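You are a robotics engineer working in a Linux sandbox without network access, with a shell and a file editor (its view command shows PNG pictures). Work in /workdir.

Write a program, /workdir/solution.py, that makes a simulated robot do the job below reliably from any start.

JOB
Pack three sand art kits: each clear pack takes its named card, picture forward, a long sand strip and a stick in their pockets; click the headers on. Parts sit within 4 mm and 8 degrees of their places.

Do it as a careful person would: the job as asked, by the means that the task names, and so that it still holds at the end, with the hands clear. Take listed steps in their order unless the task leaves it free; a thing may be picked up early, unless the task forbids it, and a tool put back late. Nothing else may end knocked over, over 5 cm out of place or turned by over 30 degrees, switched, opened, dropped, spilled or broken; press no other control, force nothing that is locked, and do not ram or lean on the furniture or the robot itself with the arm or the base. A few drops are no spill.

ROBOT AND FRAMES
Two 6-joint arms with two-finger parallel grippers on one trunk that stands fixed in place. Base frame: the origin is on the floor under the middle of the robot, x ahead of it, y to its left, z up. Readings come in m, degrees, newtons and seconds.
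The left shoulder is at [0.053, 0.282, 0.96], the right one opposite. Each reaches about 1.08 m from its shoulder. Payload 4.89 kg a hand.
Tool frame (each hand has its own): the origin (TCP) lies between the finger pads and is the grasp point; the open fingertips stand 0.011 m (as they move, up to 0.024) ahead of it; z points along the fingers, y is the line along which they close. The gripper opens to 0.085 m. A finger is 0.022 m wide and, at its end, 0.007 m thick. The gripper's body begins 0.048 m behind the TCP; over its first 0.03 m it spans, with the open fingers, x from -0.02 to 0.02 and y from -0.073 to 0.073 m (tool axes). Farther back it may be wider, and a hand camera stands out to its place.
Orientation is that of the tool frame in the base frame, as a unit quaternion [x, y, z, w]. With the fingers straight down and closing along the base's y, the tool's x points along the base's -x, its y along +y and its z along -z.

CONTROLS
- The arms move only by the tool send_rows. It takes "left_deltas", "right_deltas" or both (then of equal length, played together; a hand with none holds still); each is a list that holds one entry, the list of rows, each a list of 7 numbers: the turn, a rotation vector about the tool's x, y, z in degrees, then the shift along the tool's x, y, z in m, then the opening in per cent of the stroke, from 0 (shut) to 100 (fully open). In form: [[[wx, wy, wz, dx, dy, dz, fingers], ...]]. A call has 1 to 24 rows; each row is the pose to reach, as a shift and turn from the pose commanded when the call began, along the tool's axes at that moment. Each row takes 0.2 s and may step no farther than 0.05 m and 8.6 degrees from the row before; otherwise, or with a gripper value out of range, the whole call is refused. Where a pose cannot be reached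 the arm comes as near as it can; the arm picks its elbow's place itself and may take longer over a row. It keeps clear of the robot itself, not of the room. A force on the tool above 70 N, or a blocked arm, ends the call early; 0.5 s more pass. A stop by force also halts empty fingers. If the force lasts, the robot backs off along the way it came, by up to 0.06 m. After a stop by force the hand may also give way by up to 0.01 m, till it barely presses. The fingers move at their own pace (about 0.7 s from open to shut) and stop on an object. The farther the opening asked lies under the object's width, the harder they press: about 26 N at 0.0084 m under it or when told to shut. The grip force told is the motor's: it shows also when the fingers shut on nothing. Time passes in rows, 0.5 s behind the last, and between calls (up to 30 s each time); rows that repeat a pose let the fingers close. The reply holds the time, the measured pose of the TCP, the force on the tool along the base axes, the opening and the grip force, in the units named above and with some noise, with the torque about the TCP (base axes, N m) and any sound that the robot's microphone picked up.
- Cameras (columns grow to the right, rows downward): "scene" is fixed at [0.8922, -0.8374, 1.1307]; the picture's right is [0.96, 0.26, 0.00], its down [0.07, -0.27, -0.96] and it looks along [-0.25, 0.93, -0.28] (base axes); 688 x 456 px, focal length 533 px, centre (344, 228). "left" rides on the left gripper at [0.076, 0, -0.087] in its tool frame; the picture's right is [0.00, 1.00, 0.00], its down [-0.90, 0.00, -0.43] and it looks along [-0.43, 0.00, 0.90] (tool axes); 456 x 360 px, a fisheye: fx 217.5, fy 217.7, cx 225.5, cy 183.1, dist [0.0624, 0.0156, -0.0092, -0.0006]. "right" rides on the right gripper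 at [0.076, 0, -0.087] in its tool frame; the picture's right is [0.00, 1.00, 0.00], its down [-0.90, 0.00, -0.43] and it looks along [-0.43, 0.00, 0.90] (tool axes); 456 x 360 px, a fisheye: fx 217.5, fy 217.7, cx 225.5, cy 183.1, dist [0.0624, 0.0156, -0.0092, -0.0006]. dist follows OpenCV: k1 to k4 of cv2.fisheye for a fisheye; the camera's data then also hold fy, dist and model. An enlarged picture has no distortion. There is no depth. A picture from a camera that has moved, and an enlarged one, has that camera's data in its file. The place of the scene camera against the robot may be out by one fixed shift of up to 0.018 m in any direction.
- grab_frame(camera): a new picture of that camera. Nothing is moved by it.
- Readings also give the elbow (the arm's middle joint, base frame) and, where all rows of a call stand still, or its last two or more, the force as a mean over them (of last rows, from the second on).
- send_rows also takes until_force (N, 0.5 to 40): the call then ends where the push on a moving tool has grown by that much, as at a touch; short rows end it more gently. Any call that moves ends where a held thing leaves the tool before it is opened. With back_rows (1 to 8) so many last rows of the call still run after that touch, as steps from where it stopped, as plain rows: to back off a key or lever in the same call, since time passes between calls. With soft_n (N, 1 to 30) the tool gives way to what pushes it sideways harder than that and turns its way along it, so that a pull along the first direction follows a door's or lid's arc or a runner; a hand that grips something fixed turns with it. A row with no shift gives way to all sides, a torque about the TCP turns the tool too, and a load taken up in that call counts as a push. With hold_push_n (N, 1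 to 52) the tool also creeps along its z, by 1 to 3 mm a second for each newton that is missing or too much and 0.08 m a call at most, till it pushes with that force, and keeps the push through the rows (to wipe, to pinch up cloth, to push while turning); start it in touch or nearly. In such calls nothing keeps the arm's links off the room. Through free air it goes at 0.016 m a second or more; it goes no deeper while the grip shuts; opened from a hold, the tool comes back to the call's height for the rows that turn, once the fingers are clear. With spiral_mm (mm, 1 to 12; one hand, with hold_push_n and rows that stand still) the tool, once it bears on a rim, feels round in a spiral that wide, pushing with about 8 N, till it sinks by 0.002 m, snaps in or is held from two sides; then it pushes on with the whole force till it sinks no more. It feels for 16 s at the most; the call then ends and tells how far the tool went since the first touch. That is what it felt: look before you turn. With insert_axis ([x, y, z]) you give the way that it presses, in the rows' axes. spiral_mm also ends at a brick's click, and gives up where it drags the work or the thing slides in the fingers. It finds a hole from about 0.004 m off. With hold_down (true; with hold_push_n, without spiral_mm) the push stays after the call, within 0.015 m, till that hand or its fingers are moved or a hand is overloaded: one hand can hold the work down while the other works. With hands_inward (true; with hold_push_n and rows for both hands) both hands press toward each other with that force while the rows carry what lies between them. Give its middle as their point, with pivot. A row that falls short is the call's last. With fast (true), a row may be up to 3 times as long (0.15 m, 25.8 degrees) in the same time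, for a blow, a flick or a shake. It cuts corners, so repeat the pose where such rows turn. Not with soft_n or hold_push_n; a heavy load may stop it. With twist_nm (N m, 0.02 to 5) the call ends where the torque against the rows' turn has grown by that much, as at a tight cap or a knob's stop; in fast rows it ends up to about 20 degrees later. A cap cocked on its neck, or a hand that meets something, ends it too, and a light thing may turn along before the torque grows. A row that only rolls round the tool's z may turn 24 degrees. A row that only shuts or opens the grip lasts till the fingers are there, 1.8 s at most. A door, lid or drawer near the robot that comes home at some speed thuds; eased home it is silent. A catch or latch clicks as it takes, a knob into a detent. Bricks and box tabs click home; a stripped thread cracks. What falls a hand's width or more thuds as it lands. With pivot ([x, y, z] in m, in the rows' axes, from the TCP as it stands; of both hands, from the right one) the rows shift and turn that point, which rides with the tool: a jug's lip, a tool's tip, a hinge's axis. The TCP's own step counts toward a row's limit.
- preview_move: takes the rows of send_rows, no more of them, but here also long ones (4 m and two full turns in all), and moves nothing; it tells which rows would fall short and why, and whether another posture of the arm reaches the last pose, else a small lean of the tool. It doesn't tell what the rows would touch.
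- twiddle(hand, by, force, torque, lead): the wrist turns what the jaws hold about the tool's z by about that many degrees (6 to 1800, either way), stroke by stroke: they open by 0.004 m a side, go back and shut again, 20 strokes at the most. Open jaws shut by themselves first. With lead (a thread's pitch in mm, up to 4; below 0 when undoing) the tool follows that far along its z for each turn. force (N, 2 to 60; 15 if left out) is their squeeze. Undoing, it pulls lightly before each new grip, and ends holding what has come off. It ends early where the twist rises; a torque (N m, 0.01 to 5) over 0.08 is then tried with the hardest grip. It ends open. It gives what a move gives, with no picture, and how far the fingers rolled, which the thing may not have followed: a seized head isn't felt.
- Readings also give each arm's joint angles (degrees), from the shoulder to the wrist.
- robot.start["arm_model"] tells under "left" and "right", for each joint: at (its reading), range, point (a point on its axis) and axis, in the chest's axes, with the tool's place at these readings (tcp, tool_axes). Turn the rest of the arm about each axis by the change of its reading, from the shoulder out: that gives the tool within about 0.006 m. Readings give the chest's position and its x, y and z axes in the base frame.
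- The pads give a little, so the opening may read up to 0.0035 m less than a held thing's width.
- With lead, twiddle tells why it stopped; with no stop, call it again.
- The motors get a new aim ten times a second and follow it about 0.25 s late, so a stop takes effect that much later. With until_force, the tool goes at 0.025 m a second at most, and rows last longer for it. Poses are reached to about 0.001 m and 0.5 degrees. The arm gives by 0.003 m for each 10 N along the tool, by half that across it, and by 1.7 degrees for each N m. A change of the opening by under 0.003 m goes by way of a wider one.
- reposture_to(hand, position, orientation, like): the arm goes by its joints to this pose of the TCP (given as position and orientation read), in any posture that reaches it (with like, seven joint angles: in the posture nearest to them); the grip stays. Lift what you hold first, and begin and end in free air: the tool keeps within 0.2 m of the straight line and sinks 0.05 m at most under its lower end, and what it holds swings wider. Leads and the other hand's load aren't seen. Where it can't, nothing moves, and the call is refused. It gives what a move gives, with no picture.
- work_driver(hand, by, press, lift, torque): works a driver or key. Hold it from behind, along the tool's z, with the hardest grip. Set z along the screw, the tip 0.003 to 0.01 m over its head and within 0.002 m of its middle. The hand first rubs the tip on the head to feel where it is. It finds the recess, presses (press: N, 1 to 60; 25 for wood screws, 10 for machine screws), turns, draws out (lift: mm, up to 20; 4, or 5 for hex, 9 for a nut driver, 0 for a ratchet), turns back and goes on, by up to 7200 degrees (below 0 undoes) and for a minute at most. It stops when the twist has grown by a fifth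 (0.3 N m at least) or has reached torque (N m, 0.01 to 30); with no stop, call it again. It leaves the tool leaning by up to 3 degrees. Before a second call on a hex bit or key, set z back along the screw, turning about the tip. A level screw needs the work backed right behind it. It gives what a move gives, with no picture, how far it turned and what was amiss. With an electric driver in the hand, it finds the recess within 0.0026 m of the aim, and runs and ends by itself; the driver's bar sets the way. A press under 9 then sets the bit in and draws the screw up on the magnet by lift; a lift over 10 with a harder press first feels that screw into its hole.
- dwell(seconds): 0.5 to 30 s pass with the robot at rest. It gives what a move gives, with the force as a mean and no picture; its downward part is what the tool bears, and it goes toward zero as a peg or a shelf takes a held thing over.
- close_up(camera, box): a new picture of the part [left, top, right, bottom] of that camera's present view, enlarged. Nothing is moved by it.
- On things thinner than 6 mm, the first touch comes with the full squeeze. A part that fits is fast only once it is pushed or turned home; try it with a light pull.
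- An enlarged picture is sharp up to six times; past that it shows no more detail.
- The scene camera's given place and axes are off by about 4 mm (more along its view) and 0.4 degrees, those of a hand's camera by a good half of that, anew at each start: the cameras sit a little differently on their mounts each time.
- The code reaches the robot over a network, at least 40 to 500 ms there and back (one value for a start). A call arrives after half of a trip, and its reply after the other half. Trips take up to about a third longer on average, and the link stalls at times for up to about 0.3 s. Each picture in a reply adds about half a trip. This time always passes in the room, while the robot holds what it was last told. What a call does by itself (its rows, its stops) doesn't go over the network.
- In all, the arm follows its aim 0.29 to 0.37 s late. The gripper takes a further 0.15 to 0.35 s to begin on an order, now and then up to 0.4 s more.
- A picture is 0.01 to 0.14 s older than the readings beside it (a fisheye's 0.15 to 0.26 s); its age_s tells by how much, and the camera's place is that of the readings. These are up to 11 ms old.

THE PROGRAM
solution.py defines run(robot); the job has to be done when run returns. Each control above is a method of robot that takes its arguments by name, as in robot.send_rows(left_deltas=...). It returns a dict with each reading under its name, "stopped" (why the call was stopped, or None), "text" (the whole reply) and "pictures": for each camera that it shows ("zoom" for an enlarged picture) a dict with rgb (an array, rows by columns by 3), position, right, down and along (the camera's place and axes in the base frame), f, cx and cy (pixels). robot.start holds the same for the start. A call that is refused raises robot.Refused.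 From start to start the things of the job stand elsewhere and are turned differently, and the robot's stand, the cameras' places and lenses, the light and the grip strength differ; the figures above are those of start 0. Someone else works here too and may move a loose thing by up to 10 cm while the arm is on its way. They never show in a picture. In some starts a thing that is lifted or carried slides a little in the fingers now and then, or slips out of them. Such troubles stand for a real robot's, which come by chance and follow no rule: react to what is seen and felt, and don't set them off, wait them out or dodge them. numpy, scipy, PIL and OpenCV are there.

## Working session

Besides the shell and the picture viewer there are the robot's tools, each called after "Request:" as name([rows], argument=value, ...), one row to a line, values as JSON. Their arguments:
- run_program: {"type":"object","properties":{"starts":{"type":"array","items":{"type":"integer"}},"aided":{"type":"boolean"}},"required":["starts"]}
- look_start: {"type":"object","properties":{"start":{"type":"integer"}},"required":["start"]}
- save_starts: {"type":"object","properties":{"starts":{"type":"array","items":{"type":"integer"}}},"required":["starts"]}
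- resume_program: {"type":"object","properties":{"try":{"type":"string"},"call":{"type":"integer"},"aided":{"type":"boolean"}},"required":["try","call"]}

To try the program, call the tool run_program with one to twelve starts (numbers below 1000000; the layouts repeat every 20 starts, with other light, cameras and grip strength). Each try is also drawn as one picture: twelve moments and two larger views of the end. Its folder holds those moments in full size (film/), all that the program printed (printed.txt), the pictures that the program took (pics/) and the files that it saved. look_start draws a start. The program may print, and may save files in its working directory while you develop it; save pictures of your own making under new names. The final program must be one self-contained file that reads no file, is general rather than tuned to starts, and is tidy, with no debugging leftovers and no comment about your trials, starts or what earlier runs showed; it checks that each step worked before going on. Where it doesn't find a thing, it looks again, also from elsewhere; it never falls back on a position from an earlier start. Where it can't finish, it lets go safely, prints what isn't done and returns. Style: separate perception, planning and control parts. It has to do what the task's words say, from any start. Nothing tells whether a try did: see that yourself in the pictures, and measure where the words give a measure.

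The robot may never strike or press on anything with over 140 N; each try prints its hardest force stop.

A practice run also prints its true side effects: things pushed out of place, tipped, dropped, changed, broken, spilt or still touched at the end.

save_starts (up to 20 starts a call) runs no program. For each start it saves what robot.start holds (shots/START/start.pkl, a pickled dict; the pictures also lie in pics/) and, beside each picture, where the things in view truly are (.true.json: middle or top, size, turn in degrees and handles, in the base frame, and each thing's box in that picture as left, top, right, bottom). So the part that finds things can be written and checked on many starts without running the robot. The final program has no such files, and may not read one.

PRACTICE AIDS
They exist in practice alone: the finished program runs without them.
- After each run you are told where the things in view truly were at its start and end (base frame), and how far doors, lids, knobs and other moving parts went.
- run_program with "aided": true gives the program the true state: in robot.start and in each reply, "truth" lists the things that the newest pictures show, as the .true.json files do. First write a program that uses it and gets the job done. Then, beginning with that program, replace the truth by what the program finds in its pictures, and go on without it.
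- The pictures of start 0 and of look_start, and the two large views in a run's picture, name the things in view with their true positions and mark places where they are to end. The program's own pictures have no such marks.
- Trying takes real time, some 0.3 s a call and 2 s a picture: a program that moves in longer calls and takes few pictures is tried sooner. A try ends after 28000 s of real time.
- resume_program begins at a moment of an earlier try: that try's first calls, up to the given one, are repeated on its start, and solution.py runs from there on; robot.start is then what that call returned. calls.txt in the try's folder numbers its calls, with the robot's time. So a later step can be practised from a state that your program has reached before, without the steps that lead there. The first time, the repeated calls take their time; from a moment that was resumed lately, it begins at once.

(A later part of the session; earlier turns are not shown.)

```bash
cd /workdir/dev; cat src/1_perception.py
```

```text
# ======================================================================================
# Perception
# ======================================================================================


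class View:
    """A picture with the pose of the hand and of the camera that took it."""

    def __init__(self, picture, tool, mount, balance):
        self.picture, self.tool, self.camera = picture, tool, tool @ mount
        self.rgb = (picture['rgb'] * balance).astype(np.float32)
        self.size = np.array(self.rgb.shape[1::-1])
        self.maps = {}

    def project(self, points):
        """Pixel indices (column, row) of points in the base frame."""
        lens, local = self.picture, self.camera.inv() @ points
        if lens.get('model') == 'fisheye':
            radius = np.maximum(np.hypot(local[..., :1], local[..., 1:2]), 1e-9)
            angle = np.arctan2(radius, local[..., 2:])
            flat = local[..., :2] / radius * angle * np.polyval([*lens['dist'][::-1], 1], angle ** 2)
        else:
            flat = local[..., :2] / np.maximum(local[..., 2:], 1e-3)
        return flat * (lens['f'], lens.get('fy', lens['f'])) + (lens['cx'] - 0.5, lens['cy'] - 0.5)

    def square_around(self, points):
        """The smallest square of this picture that holds the points, as close_up takes it."""
        pixels = self.project(points)
        low, high = pixels.min(0), pixels.max(0)
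        side = int(np.clip((high - low).max(), 76, self.size.min()))
        corner = np.clip((low + high - side) / 2, 0, self.size - side).astype(int)
        return [int(v) for v in (*corner, *(corner + side))]

    def holds(self, pixels):
        return ((pixels > 2) & (pixels < self.size - 3)).all(-1)

    def colour_map(self, test):
        if test not in self.maps:
            hsv = cv2.cvtColor(cv2.GaussianBlur(self.rgb / 255, (0, 0), 0.6), cv2.COLOR_RGB2HSV)
            self.maps[test] = test(*cv2.split(hsv)).astype(np.float32)
        return self.maps[test]

    def share(self, test, points):
        """How well each of the points passes a colour test."""
        pixels = self.project(points)
        columns, rows = np.moveaxis(np.clip(pixels.round(), 0, self.size - 1).astype(int), -1, 0)
        return self.colour_map(test)[rows, columns] * self.holds(pixels)


def sample(image, pixels):
    return cv2.remap(image, pixels.astype(np.float32), None, cv2.INTER_LINEAR, borderMode=cv2.BORDER_REPLICATE)


def white_balance(view):
    """Gains that make the grey and white parts of a wide picture neutral."""
    pixels = view.picture['rgb'].reshape(-1, 3).astype(float)
    pixels = pixels[(pixels.min(1) > 70) & (pixels.max(1) < 245)]
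    gains = np.ones(3)
    for limit in (0.25, 0.12, 0.08, 0.08):
        balanced = pixels * gains
        grey = pixels[np.ptp(balanced, axis=1) < limit * balanced.max(1)]
        if len(grey) > 500:
            gains = np.median(grey[:, 1:2] / grey, axis=0)
    return gains


def scan(views, probes, spots, yaws, least=0.45):
    """Rough poses, best first, at which a pattern of colour probes fits the views.

    Only those spots are tried at which the middle of the first probe has its colour.
    """
    test, _, points = probes[0]
    likely = spots[np.max([v.share(test, spots + points.mean(0)) for v in views], axis=0) > 0.2]
    found = []
    for yaw in yaws:
        turn = place(yaw=yaw)
        score = sum(weight * view.share(colour, likely[:, None] + turn @ offsets).mean(1)
                    for view in views for colour, weight, offsets in probes) / (2 * len(views))
        found += [(s - 1e-3 * abs(yaw), Pose(p, turn.R)) for s, p in zip(score[score > least], likely[score > least])]
    body = np.concatenate([offsets for _, weight, offsets in probes if weight > 0])
    claimed = [np.zeros(view.size[::-1], np.float32) for view in views]
    best = []
    for _, pose in sorted(found, key=lambda item: -item[0])[:4000]:
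        pixels = [view.project(pose @ body) for view in views]
        if max(sample(mask, p[None]).mean() for mask, p in zip(claimed, pixels)) < 0.35:
            best.append(pose)
            for mask, p in zip(claimed, pixels):
                hull = cv2.convexHull(p.round().astype(np.int32))
                cv2.fillConvexPoly(mask, hull, 1)
                cv2.polylines(mask, [hull], True, 1, 1 + mask.shape[0] // 60)
    return best


def outline(boxes, eye, spacing):
    """Points on the silhouette of boxes as seen from the eye, with their along and outward directions."""
    rows, axes = [], np.eye(3)
    for corners, along, (i, j) in itertools.product(boxes, range(3), lattice((0, 1), (0, 1), 0)[:, :2].astype(int)):
        a, b = (along + 1) % 3, (along + 2) % 3
        out_a, out_b = (2 * i - 1) * axes[a], (2 * j - 1) * axes[b]
        base = corners[i, a] * axes[a] + corners[j, b] * axes[b]
        if ((eye - base) @ out_a > 0) != ((eye - base) @ out_b > 0):
            low, high = corners[:, along]
            count = int(np.ceil((high - low) / spacing))
            rows += [(base + (low + (k + 0.5) / count * (high - low)) * axes[along], axes[along], out_a + out_b)
                     for k in range(count)]
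    rows = np.array(rows)
    inner = np.any([pierces(eye, rows[:, 0] + 0.2 * rows[:, 2], corners) for corners in boxes], axis=0)
    return rows[~inner].transpose(1, 0, 2)


STEP = 0.5      # pixels between the samples of an edge profile


def edge_profiles(view, boxes, pose, pivot, colour, keep, span):
    """Edge strength across a model's outline, and how far the outline moves with each coordinate."""
    eye = pose.inv() @ view.camera.p
    points, along, outward = outline(boxes, eye, 5 * np.linalg.norm(eye) / view.picture['f'])
    used = view.holds(view.project(pose @ points)) & keep(points)
    points, along, outward = points[used], along[used], outward[used]
    pixels = view.project(pose @ points)
    tangent = unit(view.project(pose @ (points + 0.1 * along)) - pixels)
    normal = tangent[:, ::-1] * (1, -1)
    normal *= np.sign(np.sum(normal * (view.project(pose @ (points + 0.1 * outward)) - pixels), 1, keepdims=True))
    motion = np.stack([np.sum(normal * (view.project(pose @ pivot @ place(*nudge) @ (points - pivot.p)) - pixels), 1)
                       for nudge in 0.01 * np.eye(6)], 1) / 0.01
    if not len(points):
        return np.zeros((0, 2 * span + 1)), np.zeros((0, 2 * span + 1)), motion
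    across = pixels[:, None] + STEP * np.arange(-span, span + 1)[:, None] * normal[:, None]
    normal, tangent = normal[:, None], tangent[:, None]
    step = np.linalg.norm(sum(sample(view.rgb, across + normal + k * tangent) - sample(view.rgb, across - normal + k * tangent)
                              for k in (-1.5, 0, 1.5)), axis=-1) / 3
    merit = np.ones_like(step)
    if colour:
        tint = view.colour_map(colour)
        merit = sample(tint, across - 2.2 * normal) * (1 - 0.75 * sample(tint, across + 2.2 * normal))
    return step, merit, motion


def search_edges(step, merit, motion, spans):
    """The change of pose within the spans that lays the most outline on edges."""
    strength = (merit * step / (step + 25)).astype(np.float32)
    rows, middle = np.arange(len(strength)), strength.shape[1] // 2
    cloud = np.random.default_rng(0).uniform(-1, 1, (3000, 6)) * spans
    cloud[0], best = 0, np.zeros(6)
    for scale in (1, 0.45, 0.2, 0.08):
        trials = np.clip(best + scale * cloud, -spans, spans)
        blur = max(0.6, 0.12 * scale * np.linalg.norm(motion * spans, axis=1).mean()) / STEP
        smooth = cv2.GaussianBlur(strength, (2 * int(3 * blur) + 1, 1), blur)
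        columns = np.clip((trials @ motion.T / STEP).round().astype(int) + middle, 0, 2 * middle)
        best = trials[np.argmax(smooth[rows, columns].sum(1))]
    return best


def nearest_edges(step, merit):
    """For each profile the offset in pixels of the edge near its middle, and how much that edge counts."""
    rows, middle = np.arange(len(step)), step.shape[1] // 2
    offsets = STEP * np.arange(-middle, middle + 1)
    peak = (step >= np.roll(step, 1, 1)) & (step > np.roll(step, -1, 1))
    peak[:, [0, 1, -2, -1]] = False
    worth = peak * merit * step / (step + 25)
    column = np.clip(np.argmax(worth * np.exp(-offsets ** 2 / 12), 1), 2, 2 * middle - 2)
    before, top, after = (step[rows, column + k] for k in (-2, 0, 2))
    bend = np.minimum(before - 2 * top + after, -1e-3)
    return offsets[column] + STEP * np.clip((before - after) / bend, -1, 1), worth[rows, column]


def fit(views, boxes, guess, spans, colour=None, keep=lambda points: np.ones(len(points), bool)):
    """Lay the outline of a model on the edges in the views.

    spans tells how far each coordinate of the guess may be off, in the guess's own frame; keep picks
    the outline points that are in sight. Gives the pose and the share of the outline that lies on edges.
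    """
    spans, change = np.array(spans, float), np.zeros(6)
    points = outline(boxes, guess.inv() @ views[0].camera.p, 2)[0]
    pivot = Pose(points[keep(points)].mean(0))
    for reach in (1, 0.3, 0, 0, 0):
        pose = guess @ pivot @ place(*change) @ pivot.inv()
        span = 9
        if reach:
            motion = np.concatenate([edge_profiles(v, boxes, pose, pivot, None, keep, 1)[2] for v in views])
            span += int(min(np.max(np.abs(motion) @ spans, initial=0) * reach, 150) / STEP)
        profiles = [edge_profiles(v, boxes, pose, pivot, colour, keep, span) for v in views]
        step, merit, motion = map(np.concatenate, zip(*profiles))
        if len(step) < 8:
            return guess, 0.0
        if reach:
            change += search_edges(step, merit, motion, spans * reach)
            continue
        offsets, worth = nearest_edges(step, merit)
        scaled, update = motion * spans, np.zeros(6)
        for _ in range(4):
            weights = worth / (1 + (offsets - scaled @ update) ** 2)
            update = np.linalg.solve(scaled.T * weights @ scaled + 6 * np.eye(6),
                                     scaled.T * weights @ offsets - 6 * change / np.maximum(spans, 1e-9))
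        change += update * spans
    support = np.mean((worth > 0.15) & (np.abs(offsets - scaled @ update) < 1.6))
    return guess @ pivot @ place(*change) @ pivot.inv(), float(support)


def camera_mount(view, width):
    """Where the camera really sits on the hand, from the open finger pads in its picture; None if unclear."""
    pads = [box(22, sorted((side * width / 2, side * (width / 2 + 7))), (-26, 11)) for side in (1, -1)]
    tool, support = fit([view], pads, view.tool, (6, 6, 6, 0, 0, 0), keep=lambda p: (p[:, 2] < 7) | (abs(p[:, 0]) < 7))
    return tool.inv() @ view.camera if support > 0.55 else None


def spot_stand(views):
    """Rough poses of the stand, anywhere within the arms' reach."""
    spots = lattice(np.arange(450, 1100, 7), np.arange(-600, 600, 7), np.arange(700, 900, 14))
    return scan(views, STAND_PROBES, spots, range(-18, 19, 6))


def measure_stand(view, rough):
    fits = (fit([view], LABELS, rough @ place(yaw=turn), (22, 14, 22, 0, 0, 4), NOT_WOOD) for turn in (0, -6, 6, -12, 12))
    return next((stand for stand, support in fits if support > 0.7), None)


def spot_parts(views, kind, stand, centre=(780, 0), reach=(340, 700), spacing=4):
    """Rough poses of the parts of a kind that wait on the counter about the centre."""
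    xs, ys = (np.arange(c - r, c + r, spacing) for c, r in zip(centre, reach))
    yaw = stand.coords()[5]
    yaws = {HEADER: range(-90, 90, 10), CARD: (yaw - 15, yaw, yaw + 15)}.get(kind, (yaw,))
    return scan(views, kind.probes, lattice(xs, ys, stand.p[2] - STAND_HEIGHT + kind.foot), yaws)


def measure_parts(views, kind, roughs):
    """The exact poses of the cards, strips or sticks in a rack that the views bear out, the clearest first."""
    fits = [fit(views, kind.boxes, rough, kind.play, kind.colour, lambda p: p[:, 2] >= 24) for rough in roughs[:8]]

    def distinct(a, b):     # neither the same place nor the same line of sight
        rays = [[unit((pose @ (0, 0, 0.7 * kind.height) - view.camera.p)[:2]) for pose in (a, b)] for view in views]
        return np.linalg.norm(a.p - b.p) > 12 and all(np.linalg.norm(p - q) > 0.01 for p, q in rays)

    found = []
    for pose, support in sorted(fits, key=lambda item: -item[1]):
        if support > 0.55 and all(distinct(pose, other) for other in found):
            found.append(pose)
    return found


def in_sight(view, points, blockers):
    """For each point whether none of the blockers (pose, box) hides it."""
    hidden = [pierces(pose.inv() @ view.camera.p, pose.inv() @ points, corners, 1) for pose, corners in blockers]
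    return ~np.any(hidden, axis=0)


def lines_up_with(views, points, pose, corners):
    """Whether the points show against a box in every view."""
    return all(pierces(pose.inv() @ view.camera.p, pose.inv() @ points, corners).all() for view in views)


def measure_header(view, rough, blockers):
    """The exact pose of a header that stands on the counter near a rough find; None if none does."""
    nearby = np.arange(-45, 46, 3)
    fits = []
    for guess in (rough, *scan([view], HEADER.probes, rough.p + lattice(nearby, nearby, 0), range(-90, 90, 6))[:2]):
        def keep(points):
            return in_sight(view, guess @ points, blockers)
        if keep(outline(HEADER.boxes, guess.inv() @ view.camera.p, 3)[0]).mean() > 0.45:
            fits.append(fit([view], HEADER.boxes, guess, HEADER.play, HEADER.colour, keep))
    seen, support = max(fits, key=lambda item: item[1], default=(None, 0))
    return seen if support > 0.65 else None


def tumbled(kind, count, rng):
    """Turns that a fallen part may have: most lie at rest, some lean or stand."""
    def mostly_none(spread):
        return rng.uniform(-spread, spread, count) * (rng.random(count) < 0.4)
    angles = np.c_[rng.uniform(0, 360, count), kind.rest * (rng.random(count) < 0.8) + mostly_none(90), mostly_none(90)]
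    return Rotation.from_euler('ZYZ', angles, degrees=True)


def spot_fallen(views, kind, centre, reach, doubt, counter):
    """Rough poses, best first, of the parts of a kind that lie or lean in any way about the centre."""
    rng, spacing = np.random.default_rng(0), 2 if kind is STICK else 3
    sides = np.arange(-reach, reach, spacing)
    spots = centre + lattice(sides, sides, np.arange(-15, 1.5 * reach, spacing))
    spots = spots[sum(view.share(kind.marks[0][0], spots) for view in views) > 0.6 * len(views)]
    if not len(spots):
        return []

    def scores(places, turns):
        axes = turns.as_matrix().transpose(0, 2, 1)
        sunk = counter - places[:, 2] - ((kind.points(2) - kind.middle) @ axes)[..., 2].min(1)
        return sum(weight * view.share(test, places[:, None] + (points - kind.middle) @ axes).mean(1)
                   for view in views for test, weight, points in kind.marks) / len(views) - ramp(sunk, 4, 30)

    places, turns = rng.choice(spots, 25000), tumbled(kind, 25000, rng)
    best = np.argsort(-scores(places, turns))[:150]
    for step in np.geomspace(7, 0.3, 14):       # each guess climbs on by itself, with 30 tries a step
        parents = np.repeat(best, 30)
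        jolts = step * rng.normal(size=(len(parents), 6)) * rng.random((len(parents), 1))
        jolts[::30] = 0
        places, turns = places[parents] + jolts[:, :3], Rotation.from_rotvec(2 * jolts[:, 3:], degrees=True) * turns[parents]
        score = scores(places, turns)
        best = 30 * np.arange(len(best)) + score.reshape(-1, 30).argmax(1)
    found = []
    for k in sorted(best, key=lambda k: -score[k]):
        if score[k] > kind.clear - doubt and all(np.linalg.norm(places[k] - pose @ kind.middle) > 0.4 * kind.height for pose in found):
            found.append(Pose(places[k], turns[k].as_matrix()) @ Pose(-kind.middle))
    return found


def levelled(kind, part):
    """The pose of a fallen part, made to lie exactly level where it nearly does."""
    yaw, pitch, spin = Rotation.from_matrix(part.R).as_euler('ZYZ', degrees=True)
    if abs(pitch - kind.rest) < (2.5 if kind is CARD else 5):
        pitch = kind.rest
    if kind is STICK:       # it has no faces and no top: if it is steep, it is taken to stand as the others do
        yaw, pitch = (yaw, pitch) if pitch <= 90 else (yaw + 180, 180 - pitch)
        spin = -yaw if pitch < 40 else 0
    elif abs(spin - 90 * round(spin / 90)) < (2.5 if kind is CARD else 12):
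        spin = 90 * round(spin / 90)
    turn = Rotation.from_euler('ZYZ', (yaw, pitch, spin), degrees=True).as_matrix()
    return Pose(part @ kind.middle, turn) @ Pose(-kind.middle)


def measure_fallen(views, kind, rough):
    """The exact pose of a fallen part near a rough find; None if the views do not bear it out."""
    spans = (3, 3, 1, 4, 4, 0) if kind is STICK else (4, 4, 4, 5, 8, 8)
    seen, support = fit(views, kind.boxes, rough, spans, EITHER_FACE if kind is CARD else kind.colour)
    return levelled(kind, seen) if support > (0.35 if kind is STRIP else 0.45) else None


def ink(view, corner, across, down, cells):
    """How dark the print is in each cell of a flat patch, with zero mean and unit length."""
    fine = 10 * np.array(cells)
    a, b = np.meshgrid(*((np.arange(n) + 0.5) / n for n in fine))
    patch = sample(view.rgb, view.project(corner + a[..., None] * across + b[..., None] * down))[..., :2].sum(-1)
    paper = cv2.morphologyEx(patch, cv2.MORPH_CLOSE, np.ones((15, 15), np.uint8))
    cell = cv2.resize(1 - patch / np.maximum(paper, 1), cells, interpolation=cv2.INTER_AREA).ravel()
    return unit(cell - cell.mean())


def label_ink(view, stand, offset):
    return ink(view, stand @ (-9.7, offset + 27, 0), stand.R @ (0, -54, 0), stand.R @ (-15, 0, 0), (18, 4))


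def card_ink(view, card):
    return ink(view, card @ (-0.5, 34, 113), card.R @ (0, -68, 0), card.R @ (0, 0, -87), (8, 10))


def likeness(seen, known):
    """How well the ink seen matches each of the known prints, up to 1."""
    digits = {name: np.array(list(text), float) for name, text in known.items()}
    return {name: seen @ unit(d - d.mean()) for name, d in digits.items()}


def name_prints(inks, known):
    """A different name for each print, from the known ones; None unless every match is clear."""
    match = [likeness(seen, known) for seen in inks]
    names = [max(scores, key=scores.get) for scores in match]
    clear = all(scores[name] > 0.5 for scores, name in zip(match, names))
    return names if clear and len(set(names)) == len(names) else None


def read_card(views, card):
    """The name of a card that may be turned any way, and its pose the right way round; None if unclear."""
    readings = []
    for view in views:
        seen, _ = fit([view], CARD.boxes, card, (4, 3, 5, 3, 4, 2), EITHER_FACE)
        for yaw, roll in itertools.product((0, 180), repeat=2):
            turn = Pose(CARD.middle) @ place(roll=roll, yaw=yaw) @ Pose(-CARD.middle)
            if ((seen @ turn).inv() @ view.camera.p)[0] < 0:
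                readings += [(match, name, card @ turn) for name, match in likeness(card_ink(view, seen @ turn), CARD_PRINTS).items()]
    match, name, card = max(readings, key=lambda reading: reading[0])
    return (name, card) if match > 0.5 else None


def measure_pack(view, stand, uncovered):
    """From above: the pack's place across its slot, by the top edge of the uncovered back boards; None if unclear."""
    boards = [BACK_BOARD + (0, PACK_OFFSETS[index], 0) for index in uncovered]
    halfway = stand @ place(x=PACK_PLAY / 2) @ PACK_IN_STAND
    seen, support = fit([view], boards, halfway, (PACK_PLAY / 2 + 3.5, 0, 0, 0, 0, 0.6), NOT_WOOD,
                        lambda p: (p[:, 2] == 0) & (p[:, 0] == BACK_BOARD[1, 0]))
    return seen if support > 0.15 else None


def measure_across(view, kind, part):
    """From the holding hand: a held part's pose, put right in the direction in which the fingers close."""
    spans = {HEADER: (2, 0, 0, 0, 0, 1.5), CARD: (1.5, 0, 0, 0, 1, 0)}.get(kind, (1.5, 0, 0, 0, 0, 0))
    boxes = (STRIP_PILLOWS,) if kind is STRIP else kind.boxes
    seen, support = fit([view], boxes, part, spans, kind.colour, lambda p: p[:, 2] < 0.55 * kind.height)
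    return seen if support > 0.2 else part


def measure_rim(view, pack):
    """From the front: the pack's place along its slot and its height; None if unclear."""
    seen, support = fit([view], [RIM + (0, y, 0) for y in PACK_OFFSETS], pack, (1.5, 4, 3, 0.3, 0, 0), pale)
    return seen if support > 0.3 else None


def measure_along(view, kind, part):
    """From the front: a held part's pose, put right in the plane of the finger pads; None if it is not there."""
    seen, support = fit([view], kind.boxes, part, (0, 12, 14, 12, 0, 0), kind.colour,
                        lambda p: p[:, 2] < kind.height - kind.bite - 6)
    if support < 0.3:
        return None
    if kind in (STRIP, STICK):      # their outlines tell little of their height: see where the foot's colour ends
        heights = np.arange(-38, 38, 0.25)
        shares = view.share(PINK if kind is STRIP else BAMBOO, seen @ lattice(0, 0, heights))
        rise = np.correlate(shares, np.repeat((-1, 1), 32)) / 32
        seen = seen @ place(z=heights[32 + np.argmax(rise)] - 0.9) if rise.max() > 0.3 else None
    return seen


def best_line(view, test, pose, line, direction):
    """The greatest share of a colour along a line of points that may be a little off in one direction."""
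    shifts = np.arange(-3.5, 3.6, 0.25)[:, None, None] * direction
    return view.share(test, pose @ (line + shifts)).mean(1).max()


def is_in_place(front, above, kind, seat):
    """Whether a part shows at its place in a pack."""
    if kind is CARD:
        return best_line(above, PALE_LIME, seat, lattice(0, range(-30, 31, 3), kind.height), (1, 0, 0)) > 0.6
    if kind is STRIP:
        return np.mean([front.share(test, seat @ points).mean() for test, weight, points in kind.probes if weight > 0]) > 0.5
    if kind is STICK:
        return best_line(front, PALE_BAMBOO, seat, lattice(0, 0, range(45, 80, 3)), (0, 1, 0)) > 0.6
    seen, support = fit([front], kind.boxes, seat, (0, 4, 6, 6, 0, 0), kind.colour)
    return support > 0.4 and near(seen, seat, 2.5, 1.5)


def sticks_out(front, kind, seat):
    """Whether the top of a part shows over the rim."""
    over_rim = lattice(0, 0, np.arange(1.5, 4, 0.5) - kind.pocket[2] + 10 * (kind is HEADER))
    return best_line(front, PURPLE if kind is STRIP else kind.colour, seat, over_rim, (0, 1, 0)) > 0.5
```

```bash
cd /workdir/dev; sed -n 1,340p src/3_control.py
```

```text
# ======================================================================================
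# Control
# ======================================================================================


class Stuck(Exception):
    """A step cannot be finished."""


class Dropped(Exception):
    """The part is no longer between the fingers."""

    def __init__(self, where):
        self.where = where      # about where it left them


class Arm:
    """One arm with its gripper and its camera."""

    ROW_SHIFT, ROW_TURN, ROWS = 40.0, 7.0, 22

    def __init__(self, robot, side):
        self.robot, self.side = robot, side
        self.sign = 1 if side == 'left' else -1
        self.opening = STROKE
        self.mount, self.balance = MOUNT, np.ones(3)
        self.snapped = False
        self.read(robot.start)

    def read(self, reply):
        turn = Rotation.from_quat(reply[self.side + '_orientation']).as_matrix()
        self.pose = Pose(np.array(reply[self.side + '_position']) * 1000, turn)
        self.width = reply[self.side + '_gripper_width'] * 1000
        self.force = np.array(reply[self.side + '_wrist_force'])
        self.stopped = reply['stopped']
        self.snapped |= 'snap' in reply['text']

    def send(self, steps, openings=None, **options):
        """Play poses that are given in the hand's own frame."""
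        rows = [[*map(float, turn_of(step.R)), *map(float, step.p / 1000), 100 * opening / STROKE]
                for step, opening in zip(steps, openings or itertools.repeat(self.opening))]
        self.read(self.robot.send_rows(**{self.side + '_deltas': [rows]}, **options))

    def move(self, *goals, pace=ROW_SHIFT):
        """Go through the goals in straight lines. Tells whether the last one was reached."""
        path = []
        for start, goal in zip((self.pose,) + goals, goals):
            path += route(start, goal, self.sign, pace, self.ROW_TURN) + [goal]
        while path:
            rows, path = path[:self.ROWS], path[self.ROWS:]
            self.send([self.pose.inv() @ row for row in rows + rows[-1:]])
            if self.stopped or not near(self.pose, rows[-1], 7, 1.4):
                return False
        return True

    def settle(self, goal, tip):
        """Creep up on a pose until a point that rides with the hand is in place.

        The joints move in small jumps, so each further try is content with a little less.
        """
        if not near(self.pose, goal, 4, 1.5) and not self.move(goal, pace=10):
            return
        for tolerance in np.linspace(0.3, 0.8, 7):
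            miss = (self.pose @ tip).p - (goal @ tip).p
            if np.all(np.abs(miss) < (tolerance, tolerance, 1.0)) and near(self.pose, goal, 2.5, 0.4):
                return
            self.send([place(*(0.8 * (self.pose.inv() @ goal).coords()))] * 2)
            if self.stopped:
                return

    def press(self, shift, force, pace):
        """Move straight by the shift, but stop at a touch. Tells whether the way was free."""
        count = int(np.clip(np.ceil(np.linalg.norm(shift) / pace), 1, self.ROWS))
        self.send([Pose(self.pose.R.T @ shift * k / count) for k in range(1, count + 1)], until_force=force)
        return not self.stopped

    def grip(self, opening):
        self.opening = opening
        self.send([Pose()] * 2)

    def scrape_shut(self, opening, push):
        """Close the fingers while their tips bear on what lies under the part."""
        self.send([Pose()] * 10, [self.opening] * 6 + [opening] * 4, hold_push_n=push)
        self.opening = opening

    def wipe(self, shift):
        """Move sideways by the shift while the fingertips bear lightly on what is under them."""
        count = int(np.clip(np.linalg.norm(shift) / 2.5, 4, self.ROWS))
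        self.send([Pose(self.pose.R.T @ shift * max(k, 0) / count) for k in range(-1, count + 1)],
                  hold_push_n=4, until_force=15)

    def take(self, pick, beyond=0, slack=3, pace=6):
        """From the hover go in as far as the grasp, or beyond it up to a touch, and grip. Tells whether the part is held."""
        free = self.press(pick.grasp.back(-beyond).p - self.pose.p, force=5, pace=pace)
        if not free and (pick.grasp.inv() @ self.pose.p)[2] < -slack:
            return False
        opening = pick.width - 4 if pick.width > STROKE / 2 else 0      # a card's edges take only a light grip
        if free or not beyond:
            self.grip(opening)
        else:
            self.scrape_shut(opening, push=5 if 4 < pick.width < STROKE / 2 else 12)
        if self.holds(pick.width):
            return True
        self.grip(pick.opening)
        return False

    def holds(self, width):
        """Whether a thing of that width is between the shut fingers."""
        reading, least, most = self.width, max(0.5 * width, width - 2.8), width + 2.5
        if not least + 0.4 < reading < most:
            reading = np.median([self.wait() for _ in range(3)])
        return least < reading < most

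    def wait(self):
        self.read(self.robot.dwell(seconds=0.5))
        return self.width

    def view(self, picture):
        axes = np.c_[picture['right'], picture['down'], picture['along']]
        tool = Pose(self.pose.p, Rotation.from_matrix(axes @ MOUNT.R.T).as_matrix())
        return View(picture, tool, self.mount, self.balance)

    def look(self):
        return self.view(self.robot.grab_frame(camera=self.side)['pictures'][self.side])

    def look_at(self, points):
        """An enlarged picture that takes in the points."""
        lens = View(self.robot.start['pictures'][self.side], self.pose, self.mount, self.balance)
        return self.view(self.robot.close_up(camera=self.side, box=lens.square_around(points))['pictures']['zoom'])


class Packer:
    """The job, step by step. One hand carries a part while the other watches the pack from the front."""

    NUDGES = ((0, 0), (0, 0), (-1, 0), (1, 0), (0, 1.2), (0, -1.2), (-2, 0), (1.6, 0))

    def __init__(self, robot):
        self.left, self.right = Arm(robot, 'left'), Arm(robot, 'right')
        self.stand = self.pack = self.names = None
        self.waiting = {kind: {} for kind in KINDS}     # the parts last seen standing: {name or number: pose}
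        self.block = None       # the block that holds strips and sticks
        self.rails = []         # the rails of the card rack
        self.done = set()       # (kind, index of the pack)
        self.load = {}          # arm -> the pick of the part that it holds
        self.lost_at = {}       # kind -> about where such a part last went astray
        self.vain = dict.fromkeys(KINDS, 0)     # searches that found nothing
        self.pinched = []       # where pinches have been tried
        self.leeway = 0.5       # the room that a sliding hand leaves; it grows each time the hand is stopped short

    # ---------------------------------------------------------------------- getting about

    def travel(self, arm, goal):
        """Go to a pose by a way that passes over everything on the counter."""
        if near(arm.pose, goal, 4, 1):
            return True
        height = self.stand.p[2] + 185 if self.stand else 0
        corners = [pose.raised(height - pose.p[2]) for pose in (arm.pose, goal) if pose.p[2] < height - 10]
        return arm.move(*corners, goal)

    def park(self, arm):
        arm.opening = STROKE
        self.travel(arm, parking(arm.sign))

    def other(self, arm):
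        return self.left if arm is self.right else self.right

    def carrier(self, kind):
        return self.left if kind is CARD else self.right

    def missing(self, kind):
        """The packs that are ready for a part of this kind; a header goes only on a pack that is full."""
        first = KINDS[:-1] if kind is HEADER else ()
        return [i for i in range(3) if (kind, i) not in self.done and all((other, i) in self.done for other in first)]

    # ---------------------------------------------------------------------- looking

    def find_stand(self):
        """Find the stand, read its labels and check both cameras against their own fingers."""
        arms = self.left, self.right
        for turn in range(len(overviews(1))):
            views = []
            for arm in arms:
                self.travel(arm, overviews(arm.sign)[turn])
                if turn == 0:
                    arm.balance = white_balance(arm.look())
                views.append(arm.look())
                self.park(arm)
            for rough in spot_stand(views)[:2]:
                sights = [self.inspect_stand(arm, rough) for arm in arms]
                if all(sights) and sights[0][1] == sights[1][1]:
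                    self.stand = place(*np.mean([stand.coords() for stand, _ in sights], axis=0))
                    self.pack, self.names = self.stand @ PACK_IN_STAND, sights[0][1]
                    return
        raise Stuck('the stand with its three labels was not found')

    def inspect_stand(self, arm, rough):
        sight = None
        tools = [viewpoint(rough @ (-20, 0, 0), 340, elevation, rough.coords()[5]) for elevation in (55, 68, 42)]
        for tool in (tool for tool in tools if within_reach(tool, arm.sign)):
            self.travel(arm, tool)
            mount = camera_mount(arm.look_at(arm.pose @ lattice((-14, 14), (-56, 56), (-28, 14))), arm.width)
            arm.mount = mount or arm.mount
            view = arm.look_at(rough @ lattice((-35, 0), (-150, 150), (-25, 0)))
            stand = measure_stand(view, rough)
            names = stand and name_prints([label_ink(view, stand, y) for y in PACK_OFFSETS], LABEL_PRINTS)
            sight = (stand, names) if names else sight
            if mount and names:
                break
        self.park(arm)
        return sight

    def survey(self, arm, kind, turn):
        """Look for the waiting parts of a kind; each turn looks from somewhere else."""
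        count = 3 - sum(k is kind for k, _ in self.done)
        self.park(self.other(arm))
        arm.opening = STROKE
        if kind is STICK and self.block and turn % 2 == 0:
            return self.inspect_rack(arm, kind, self.block @ (0, -30, 0), turn, count)
        self.travel(arm, overviews(arm.sign)[turn % 4])
        view = arm.look()
        roughs = spot_parts([view], kind, self.stand)
        roughs = [rough for rough in roughs if in_sight(view, rough @ lattice(0, 0, 20), self.fixtures())]
        if kind is HEADER:
            found = []
            for rough in roughs[:count + 2]:
                header = len(found) < count and self.inspect_header(arm, rough)
                if header and all(np.linalg.norm(header.p - other.p) > 15 for other in found):
                    found.append(header)
            return dict(enumerate(found))
        if not roughs:
            return {}
        group = [rough.p for rough in roughs[:count] if np.linalg.norm(rough.p - roughs[0].p) < 250]
        return self.inspect_rack(arm, kind, np.mean(group, axis=0), turn, count)

    def inspect_header(self, arm, rough):
        view = arm.look_at(rough @ lattice((-35, 35), (-70, 70), (0, 50)))
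        return measure_header(view, rough, self.fixtures() + [(arm.pose, corners) for corners in finger_boxes(arm.width)])

    def inspect_rack(self, arm, kind, centre, turn, count):
        """Measure the cards, strips or sticks that stand about the centre from two sides."""
        distance, elevation, azimuths, half = (330, 28, (15, 45), 135) if kind is CARD else (280, 25, (-35, 30), 100)
        target = centre + (0, 0, 0.6 * kind.height)
        views = []
        for azimuth in azimuths:
            self.travel(arm, viewpoint(target, distance, elevation + 4 * (turn % 4), azimuth + self.stand.coords()[5]))
            views.append(arm.look_at(target + lattice((-0.6 * half, 0.6 * half), (-0.8 * half, 0.8 * half), (-40, 40))))
        roughs = spot_parts(views, kind, self.stand, centre[:2], (150, 150), 1.5 if kind is STICK else 3)
        parts = measure_parts(views, kind, roughs)[:count]
        if kind is CARD:
            names = name_prints([unit(sum(card_ink(view, card) for view in views)) for card in parts], CARD_PRINTS)
            self.rails = self.rails or [place(*card.p, yaw=card.coords()[5]) for card in parts]
            return dict(zip(names or (), parts))
        if kind is STRIP and parts and count == 3:
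            self.block = place(*np.mean([part.coords() for part in parts], axis=0))
        return dict(enumerate(parts))

    def look_for_strays(self, kind, spot, reach, doubt):
        """Look down at a spot from three sides. Gives the views and the parts that are there, but not in a pack."""
        arm = self.left if spot[1] > 0 else self.right
        self.park(self.other(arm))
        arm.opening, half, views = STROKE, reach + 0.45 * kind.height, []
        for tool in vantage_points(spot, arm.sign, self.obstacles(), self.vain[kind]):
            self.travel(arm, tool)
            views.append(arm.look_at(spot + lattice((-half, half), (-half, half), (0, 0.5 * reach))))
        places = [(self.pack, PACKS, 0.5)] + [(*thing, 2) for thing in self.headers_on()]
        roughs = len(views) > 1 and spot_fallen(views, kind, spot, reach, doubt + 0.1 * self.vain[kind], self.stand.p[2] - STAND_HEIGHT)
        return views, [rough for rough in roughs or () if not any(lies_within(rough @ kind.core, *where) for where in places)
                       and not lines_up_with(views, rough @ kind.core, self.stand, LABEL_MARGIN)]

    def search(self, kind):
        """Search the counter for a part that is not where such parts stand. Gives its pose and the views of it, or None."""
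        for spot in search_spots(self.stand, self.lost_at.get(kind, self.stand.p)):
            for glimpse in self.look_for_strays(kind, spot, 85, 0.18)[1][:2]:
                views, roughs = self.look_for_strays(kind, glimpse @ kind.middle, 30, 0)
                part = roughs and measure_fallen(views, kind, roughs[0])
                if part:
                    self.lost_at[kind] = part @ kind.middle
                    return part, views
        return None

    # ---------------------------------------------------------------------- fetching

    def headers_on(self):
        return [(pocket_pose(self.pack, k, i, k.pocket[2]), b) for k, i in self.done if k is HEADER for b in k.boxes]

    def fixtures(self):
        """The stand, the packs with the headers that are on, the block and the rails, each as pose and box."""
        things = [(self.stand, STAND), (self.pack, PACKS)] + ([(self.block, BLOCK)] if self.block else [])
        if len(self.rails) == 3:
            things.append((place(*np.mean([rail.coords() for rail in self.rails], axis=0)), BOARD))
        return things + self.headers_on() + [(rail, RAIL) for rail in self.rails]

    def obstacles(self, taken=None):
        """What a hand has to keep clear of, but for the header that it takes."""
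        headers = [(pose, b) for pose in self.waiting[HEADER].values() if pose is not taken for b in HEADER.boxes]
        return [(self.stand, COUNTER)] + self.fixtures() + headers

    def headroom(self):
        """How high over the rims a part is carried."""
        return 50 if self.headers_on() else 25

    def goals(self, kind, index):
        return waiting_pose(self.pack, kind, index), pocket_pose(self.pack, kind, index, 0)

    def choose(self, kind, index):
        """The waiting part that suits the pack best, with the way to pick it."""
        sign, height = self.carrier(kind).sign, self.pack.p[2] + self.headroom()
        picks = [(key, pick) for key, part in self.waiting[kind].items() if kind is not CARD or key == self.names[index]
                 if (pick := plan_pick(kind, part, sign, self.goals(kind, index), height, self.obstacles(part)))]
        return min(picks, key=lambda item: item[1].cost + item[1].grasp.p[0] / 100, default=(None, None))

    def hover(self, arm, pick):
        arm.opening = pick.opening
        return self.travel(arm, pick.way[-1]) and arm.move(*pick.way[-2::-1], pick.hover)

    def fetch(self, arm, kind, key, pick):
        """Grasp a waiting part. Gives the pick as it was made, or None if the hand stayed empty."""
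        expected = found = self.waiting[kind].pop(key)
        if not self.hover(arm, pick):
            return None
        if kind is HEADER:      # headers stand loose: see from close by that this one is still there
            found = self.inspect_header(arm, expected)
        if found and near(found, expected, 6, 4):
            pick = pick.moved(found @ expected.inv())
            if (found is expected or arm.move(pick.hover)) and arm.take(pick):
                return pick
        elif found:
            self.waiting[kind][key] = found
        if key not in self.waiting[kind]:
            self.waiting[kind] = {}
        arm.move(pick.way[0], pace=15)
        self.travel(arm, pick.way[-1])
        return None

    # ---------------------------------------------------------------------- inserting

    def check_hold(self, arm, behind=0):
        if not arm.holds(self.load[arm].width):
```

```bash
cd /workdir/dev; sed -n 340,680p src/3_control.py
```

```text
        if not arm.holds(self.load[arm].width):
            del self.load[arm]
            raise Dropped(arm.pose.p + behind)

    def carry(self, arm, *goals, **options):
        """Move with a part in hand and see that it is still there. Tells whether the goal was reached."""
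        start = arm.pose.p
        arrived = arm.move(*goals, **options)
        self.check_hold(arm, unit(start - arm.pose.p) * min(140, np.linalg.norm(start - arm.pose.p)))
        return arrived

    def sight_along(self, arm, kind, index, held):
        """The part's pose in the hand as the watching hand sees it against the rim, or None."""
        watcher = self.other(arm)
        view = watcher.look_at(self.pack @ (lattice(0, (-62, 62), (-32, 88)) + (0, PACK_OFFSETS[index], 0)))
        rim = measure_rim(view, self.pack)
        part = rim and measure_along(view, kind, rim @ self.pack.inv() @ arm.pose @ held)
        return part and arm.pose.inv() @ self.pack @ rim.inv() @ part

    def line_up(self, arm, kind, index, held, nudge):
        """Measure pack and part and bring the part's foot just over its pocket. Gives its pose in the hand, or None."""
        waiting = waiting_pose(self.pack, kind, index) @ held.inv()
        looking = raised_to_look(self.pack, waiting, arm.sign)
        self.carry(arm, looking)
        self.travel(self.other(arm), front_viewpoint(self.pack, index))
        edge = self.pack @ lattice(9, PACK_OFFSETS[index] + arm.sign * np.array((95, -45)), 0)
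        above = arm.look_at(np.r_[edge, arm.pose @ held @ lattice((-20, 20), 0, (0, 0.5 * kind.height))])
        pack = measure_pack(above, self.stand, [i for i in range(3) if (HEADER, i) not in self.done])
        if looking is not waiting:
            self.carry(arm, waiting)
        if not pack:
            return None
        self.pack = with_lean(pack, self.stand)
        held = self.sight_along(arm, kind, index, held)
        if not held:
            return None
        held = above.tool.inv() @ measure_across(above, kind, above.tool @ held)
        goal = pocket_pose(self.pack, kind, index, 3, *nudge)
        for _ in range(3):
            arm.settle(goal @ held.inv(), held)
            self.check_hold(arm)
            held = self.sight_along(arm, kind, index, held)
            if not held:
                return None
            _, along, height, roll, _, _ = (goal.inv() @ arm.pose @ held).coords()
            if abs(along) < 0.7 and abs(height) < 1.5 and abs(roll) < 0.8:
                break
        return held

    def depth(self, arm, held):
        return -(self.pack.inv() @ arm.pose @ held).p[2]

    def sink(self, arm, held, depth, force, pace):
        """Lower the part along the pack until its foot is that deep or it meets that force. Gives the depth."""
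        arm.press(self.pack.R @ (0, 0, self.depth(arm, held) - depth), force, pace)
        self.check_hold(arm)
        return self.depth(arm, held)

    def enter(self, arm, kind, held):
        """Lower a lined-up part as far as the fingers can take it. Tells whether it went in."""
        if kind is HEADER:
            depth = self.sink(arm, held, 11, force=8, pace=1.5)
            if depth > 3 and not arm.snapped:
                depth = self.sink(arm, held, 16, force=18, pace=1.0)
            return arm.snapped or depth > 8
        fingertips = (held.inv() @ lattice((-11, 11), 0, FINGER_REACH))[:, 2].min()
        return (self.sink(arm, held, 9, force=3, pace=1.5) > 4
                and self.sink(arm, held, fingertips - 4, force=6, pace=4) > fingertips - 12)

    def insert(self, arm, kind, index, held):
        """Put the held part into its pocket, or click the header on. Tells whether that worked."""
        for nudge in self.NUDGES:
            seen = self.line_up(arm, kind, index, held, nudge)
            if seen:
                held = seen
                if self.enter(arm, kind, held):
                    return True
                self.carry(arm, self.risen(arm, self.depth(arm, held) + 10), pace=8)
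        return False

    def risen(self, arm, height):
        return Pose(arm.pose.p + self.pack.R @ (0, 0, height), arm.pose.R)

    def let_go(self, arm):
        arm.grip(min(self.load.pop(arm).width + 12, STROKE))

    def put_back(self, arm):
        """Set the held part down where it came from."""
        pick = self.load[arm]
        self.park(self.other(arm))
        if arm.pose.p[2] > pick.way[0].p[2] + 10:
            self.travel(arm, pick.way[-1])
        for nudge in self.NUDGES:
            arm.move(Pose(pick.way[0].p + (*nudge, 0), pick.grasp.R), pace=15)
            arm.press(pick.grasp.p - pick.way[0].p, force=4, pace=3)
            if arm.pose.p[2] < pick.grasp.p[2] + 12:
                break
        self.let_go(arm)
        arm.move(pick.way[0], pace=15)

    def push_home(self, arm, kind, index):
        """Press a part that stands proud down with the shut fingertips."""
        arm.grip(0)
        above = arm.pose
        home = pushing_pose(self.pack, kind, index, above)
        arm.move(Pose((*home.p[:2], above.p[2]), above.R))
        arm.press(home.p - arm.pose.p - (0, 0, 7 if kind is HEADER else 0), force=20 if kind is HEADER else 4, pace=2.5)
        arm.move(above, pace=15)

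    def make_sure(self, arm, kind, index, let_go=True):
        """See whether a part sits right in a pack and note it; one that stands proud is pushed home."""
        seat, watcher = pocket_pose(self.pack, kind, index, kind.pocket[2]), self.other(arm)
        middle = (0, PACK_OFFSETS[index], 0)
        for elevation in (0, 12):
            self.travel(watcher, front_viewpoint(self.pack, index, elevation=elevation))
            front = watcher.look_at(self.pack @ (lattice(0, (-62, 62), (-105, 45)) + middle))
            above = arm.look_at(self.pack @ (lattice((-15, 15), (-48, 48), 0) + middle)) if kind is CARD else None
            proud = sticks_out(front, kind, seat) and not (kind is HEADER and (arm.snapped or elevation))
            if not proud and is_in_place(front, above, kind, seat):
                self.done.add((kind, index))
                return True
            if not (proud or let_go):
                break
            if elevation == 0:
                self.push_home(arm, kind, index)
        return False

    def deliver(self, arm, kind, index, pick, way):
        """Take a grasped part along the way to its pack and leave it there."""
        self.load[arm], arm.snapped = pick, False
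        try:
            for goal, pace in way:
                self.carry(arm, goal, pace=pace)
            if not self.insert(arm, kind, index, pick.hold.inv()):
                return self.put_back(arm)
        except Dropped as drop:
            self.lost_at[kind] = drop.where
            return self.after_drop(arm, kind, index, pick)
        self.let_go(arm)
        arm.move(self.risen(arm, 50), pace=15)
        if not self.make_sure(arm, kind, index):
            self.waiting[kind] = {}

    # ---------------------------------------------------------------------- recovering

    def after_drop(self, arm, kind, index, pick):
        """A part that slipped out over its pack may have gone in: look."""
        self.waiting[kind] = {}
        x, y, z = self.pack.inv() @ arm.pose @ pick.hold.inv().p
        if abs(x) < 30 and abs(y - PACK_OFFSETS[index]) < PITCH / 2 and z > kind.pocket[2] - 10:
            arm.grip(pick.opening)
            arm.move(self.risen(arm, 50), pace=15)
            self.make_sure(arm, kind, index, let_go=False)

    def around_stray(self, kind):
        """What a hand has to keep clear of when it goes for a fallen part."""
        sticks_stand = self.block and len(self.missing(STICK)) > (kind is STICK)
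        return self.obstacles() + ([(self.block, ROW_OF_STICKS)] if sticks_stand else [])

    def slide(self, kind, part):
        """Slide a fallen part to a freer place with the shut fingertips. Tells whether there was a way to try."""
        setting = self.stand, self.meeting_place()[2], self.around_stray(kind), self.leeway
        plans = {arm: plan for arm in (self.left, self.right) if (plan := plan_slide(kind, part, arm.sign, *setting))}
        if not plans:
            return False
        arm = max(plans, key=lambda arm: plans[arm][0] + 0.005 * arm.sign * part.p[1])
        _, touch, shift = plans[arm]
        self.park(self.other(arm))
        self.leeway += 2.5
        if self.hover(arm, touch):
            arm.settle(touch.hover, Pose())
            if not arm.press(touch.grasp.back(-12).p - arm.pose.p, force=3, pace=1.5) and near(arm.pose, touch.grasp, 15, 3):
                arm.wipe(shift)
                self.lost_at[kind], self.leeway = self.lost_at[kind] + shift, 0.5
            arm.move(arm.pose.back(30), pace=10)
        return True

    def choose_pinch(self, kind, part):
        """The hand and the pinch that suit a fallen part best; a pinch that failed before comes last."""
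        def cost(option):
            arm, pick = option
            repeats = sum(np.linalg.norm(pick.grasp.p - tried) < 8 for tried in self.pinched)
            return pick.cost + 30 * repeats - 0.02 * arm.sign * part.p[1]

        options = [(arm, pick) for arm in (self.left, self.right)
                   for pick in plan_pinches(kind, part, arm.sign, self.meeting_place()[2], self.around_stray(kind))]
        goals = self.goals(kind, self.missing(kind)[0])
        return next(((arm, pick) for arm, pick in sorted(options, key=cost)
                     if plan_handover(kind, self.meeting_place(), pick, arm.sign, goals)), (None, None))

    def meeting_place(self):
        return self.stand @ (35, 0, 240)

    def identify(self, arm, pinch):
        """Hold a pinched card up and read it. Gives its pack and the pinch in its true frame, or None."""
        watcher = self.other(arm)
        for azimuth in (55, 70, 40):
            showing, watching = showing_poses(self.meeting_place(), arm.sign, azimuth)
            self.carry(arm, showing)
            self.travel(watcher, watching)
            card = arm.pose @ pinch.hold.inv()
            reading = read_card([hand.look_at(card @ lattice(0, (-48, 48), (-10, 128))) for hand in (arm, watcher)], card)
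            self.park(watcher)
            if reading and self.names.index(reading[0]) in self.missing(CARD):
                return self.names.index(reading[0]), replace(pinch, hold=reading[1].inv() @ arm.pose)
        return None

    def hand_over(self, giver, kind, index, pinch):
        """Pass a pinched part to the other hand, which takes it by the top. Gives that hand's pick, or None."""
        taker = self.other(giver)
        plan = plan_handover(kind, self.meeting_place(), pinch, giver.sign, self.goals(kind, index))
        if not (plan and self.carry(giver, plan[0])):
            return None
        pick = plan[1].moved(giver.pose @ plan[0].inv())
        taker.opening = pick.opening
        for aside in (0, 5, -5):
            attempt = pick.moved(Pose(aside * pick.grasp.R[:, 1]))
            if taker.move(pick.way[0], attempt.hover) and taker.take(attempt, pace=3):
                self.load[taker] = pick
                self.let_go(giver)
                giver.move(giver.pose.back(90), pace=20)
                self.park(giver)
                return pick
            taker.move(pick.way[0], pace=20)
            self.check_hold(giver)
        return None

    def pinch_up(self, arm, kind, pinch):
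        """Lift a fallen part, pass it on and deliver it; if it cannot be passed on, lay it down again."""
        self.park(self.other(arm))
        self.pinched.append(pinch.grasp.p)
        if self.hover(arm, pinch):
            arm.settle(pinch.hover, Pose())
            if arm.take(pinch, beyond=1 if kind is HEADER else 7, slack=8, pace=1.5):
                self.load[arm] = pinch
        try:
            if arm in self.load:
                self.carry(arm, pinch.way[0], pace=6)
                self.carry(arm, pinch.way[1], pace=25)
                known = self.identify(arm, pinch) if kind is CARD else (self.missing(kind)[0], pinch)
                pick = known and self.hand_over(arm, kind, *known)
                if pick:
                    rest = Pose(pinch.grasp @ (0, 0, FINGER_REACH), self.stand.R) @ pick.hold
                    above = Pose((*rest.p[:2], pick.way[-1].p[2]), rest.R)
                    return self.deliver(self.other(arm), kind, known[0], replace(pick, grasp=rest, way=(above, above)),
                                        [(pick.way[-1], 30)])
                self.put_back(arm)
            arm.move(*pinch.way, pace=20)
        except Dropped as drop:
            self.lost_at[kind] = drop.where
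            self.park(self.other(arm))

    def pack_upright(self, kind, part, views):
        """A stray part that is still nearly upright may be taken as usual. Tells whether that was tried."""
        key, index = 0, self.missing(kind)[0]
        if kind is CARD:
            key, part = read_card(views, part) or (None, part)
            index = self.names.index(key) if key else None
        self.waiting[kind] = {key: part}
        tried = part.R[2, 2] > 0.75 and index in self.missing(kind) and self.pack_standing(kind, index)
        self.waiting[kind] = {}
        return tried

    def recover(self, kind):
        """Look for a stray part and try once to pack it. Tells whether there was anything to try."""
        self.waiting[HEADER] = self.survey(self.right, HEADER, 0) if kind is not HEADER else {}
        found = self.search(kind)
        if not found:
            self.vain[kind] += 1
            return False
        part, views = found
        if self.pack_upright(kind, part, views):
            return True
        arm, pinch = self.choose_pinch(kind, part)
        tries = sum(np.linalg.norm((tried - part @ kind.middle)[:2]) < 45 for tried in self.pinched)
        if (not pinch or tries % 3 == 2) and self.slide(kind, part):
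            self.pinched = []
            return True
        if pinch:
            self.pinch_up(arm, kind, pinch)
        return bool(pinch)

    # ---------------------------------------------------------------------- the job

    def pack_standing(self, kind, index):
        """Try once to bring a waiting part into a pack. Tells whether there was one to try."""
        arm = self.carrier(kind)
        self.park(self.other(arm))
        key, planned = self.choose(kind, index)
        pick = planned and self.fetch(arm, kind, key, planned)
        if pick:
            way = way_in_front(Pose(self.pack.p, self.stand.R), kind, index, pick, arm.sign, self.headroom())
            self.deliver(arm, kind, index, pick, zip(way, (10, *[Arm.ROW_SHIFT] * 3)))
        return bool(planned)

    def pack_part(self, kind, index, round_):
        """Bring a standing part into one pack; where it is missed or lost, look for it again."""
        looks = tries = 0
        while (kind, index) not in self.done and tries < 4:
            if self.pack_standing(kind, index):
                looks, tries = 0, tries + 1
            elif looks < 2:
                self.waiting[kind] = self.survey(self.carrier(kind), kind, looks * (round_ + 1))
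                looks += 1
            else:
                return

    def work(self):
        """Cards, strips and sticks, then the headers. Later rounds go back to whatever is still missing."""
        self.find_stand()
        for round_ in range(4):
            for kind in KINDS if round_ else KINDS[:-1]:
                for index in self.missing(kind):
                    self.pack_part(kind, index, round_)
                for _ in range(6):
                    if not (self.missing(kind) and self.vain[kind] < 2 and self.recover(kind)):
                        break

    def finish(self):
        """Put down what is still held, draw the hands back and tell what is not done."""
        for kind, index in itertools.product(KINDS, range(3)):
            if (kind, index) not in self.done:
                print(f'Not done: the {kind.name} of pack {index + 1} from the left.')
        for arm in list(self.load):
            self.put_back(arm)
        self.park(self.right)
        if self.pack:
            self.travel(self.left, front_viewpoint(self.pack, 1, distance=340, elevation=15))


def run(robot):
    packer = Packer(robot)
    try:
        packer.work()
    except (Stuck, robot.Refused) as trouble:
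        print(f'Stopped: {trouble}')
    packer.finish()
```

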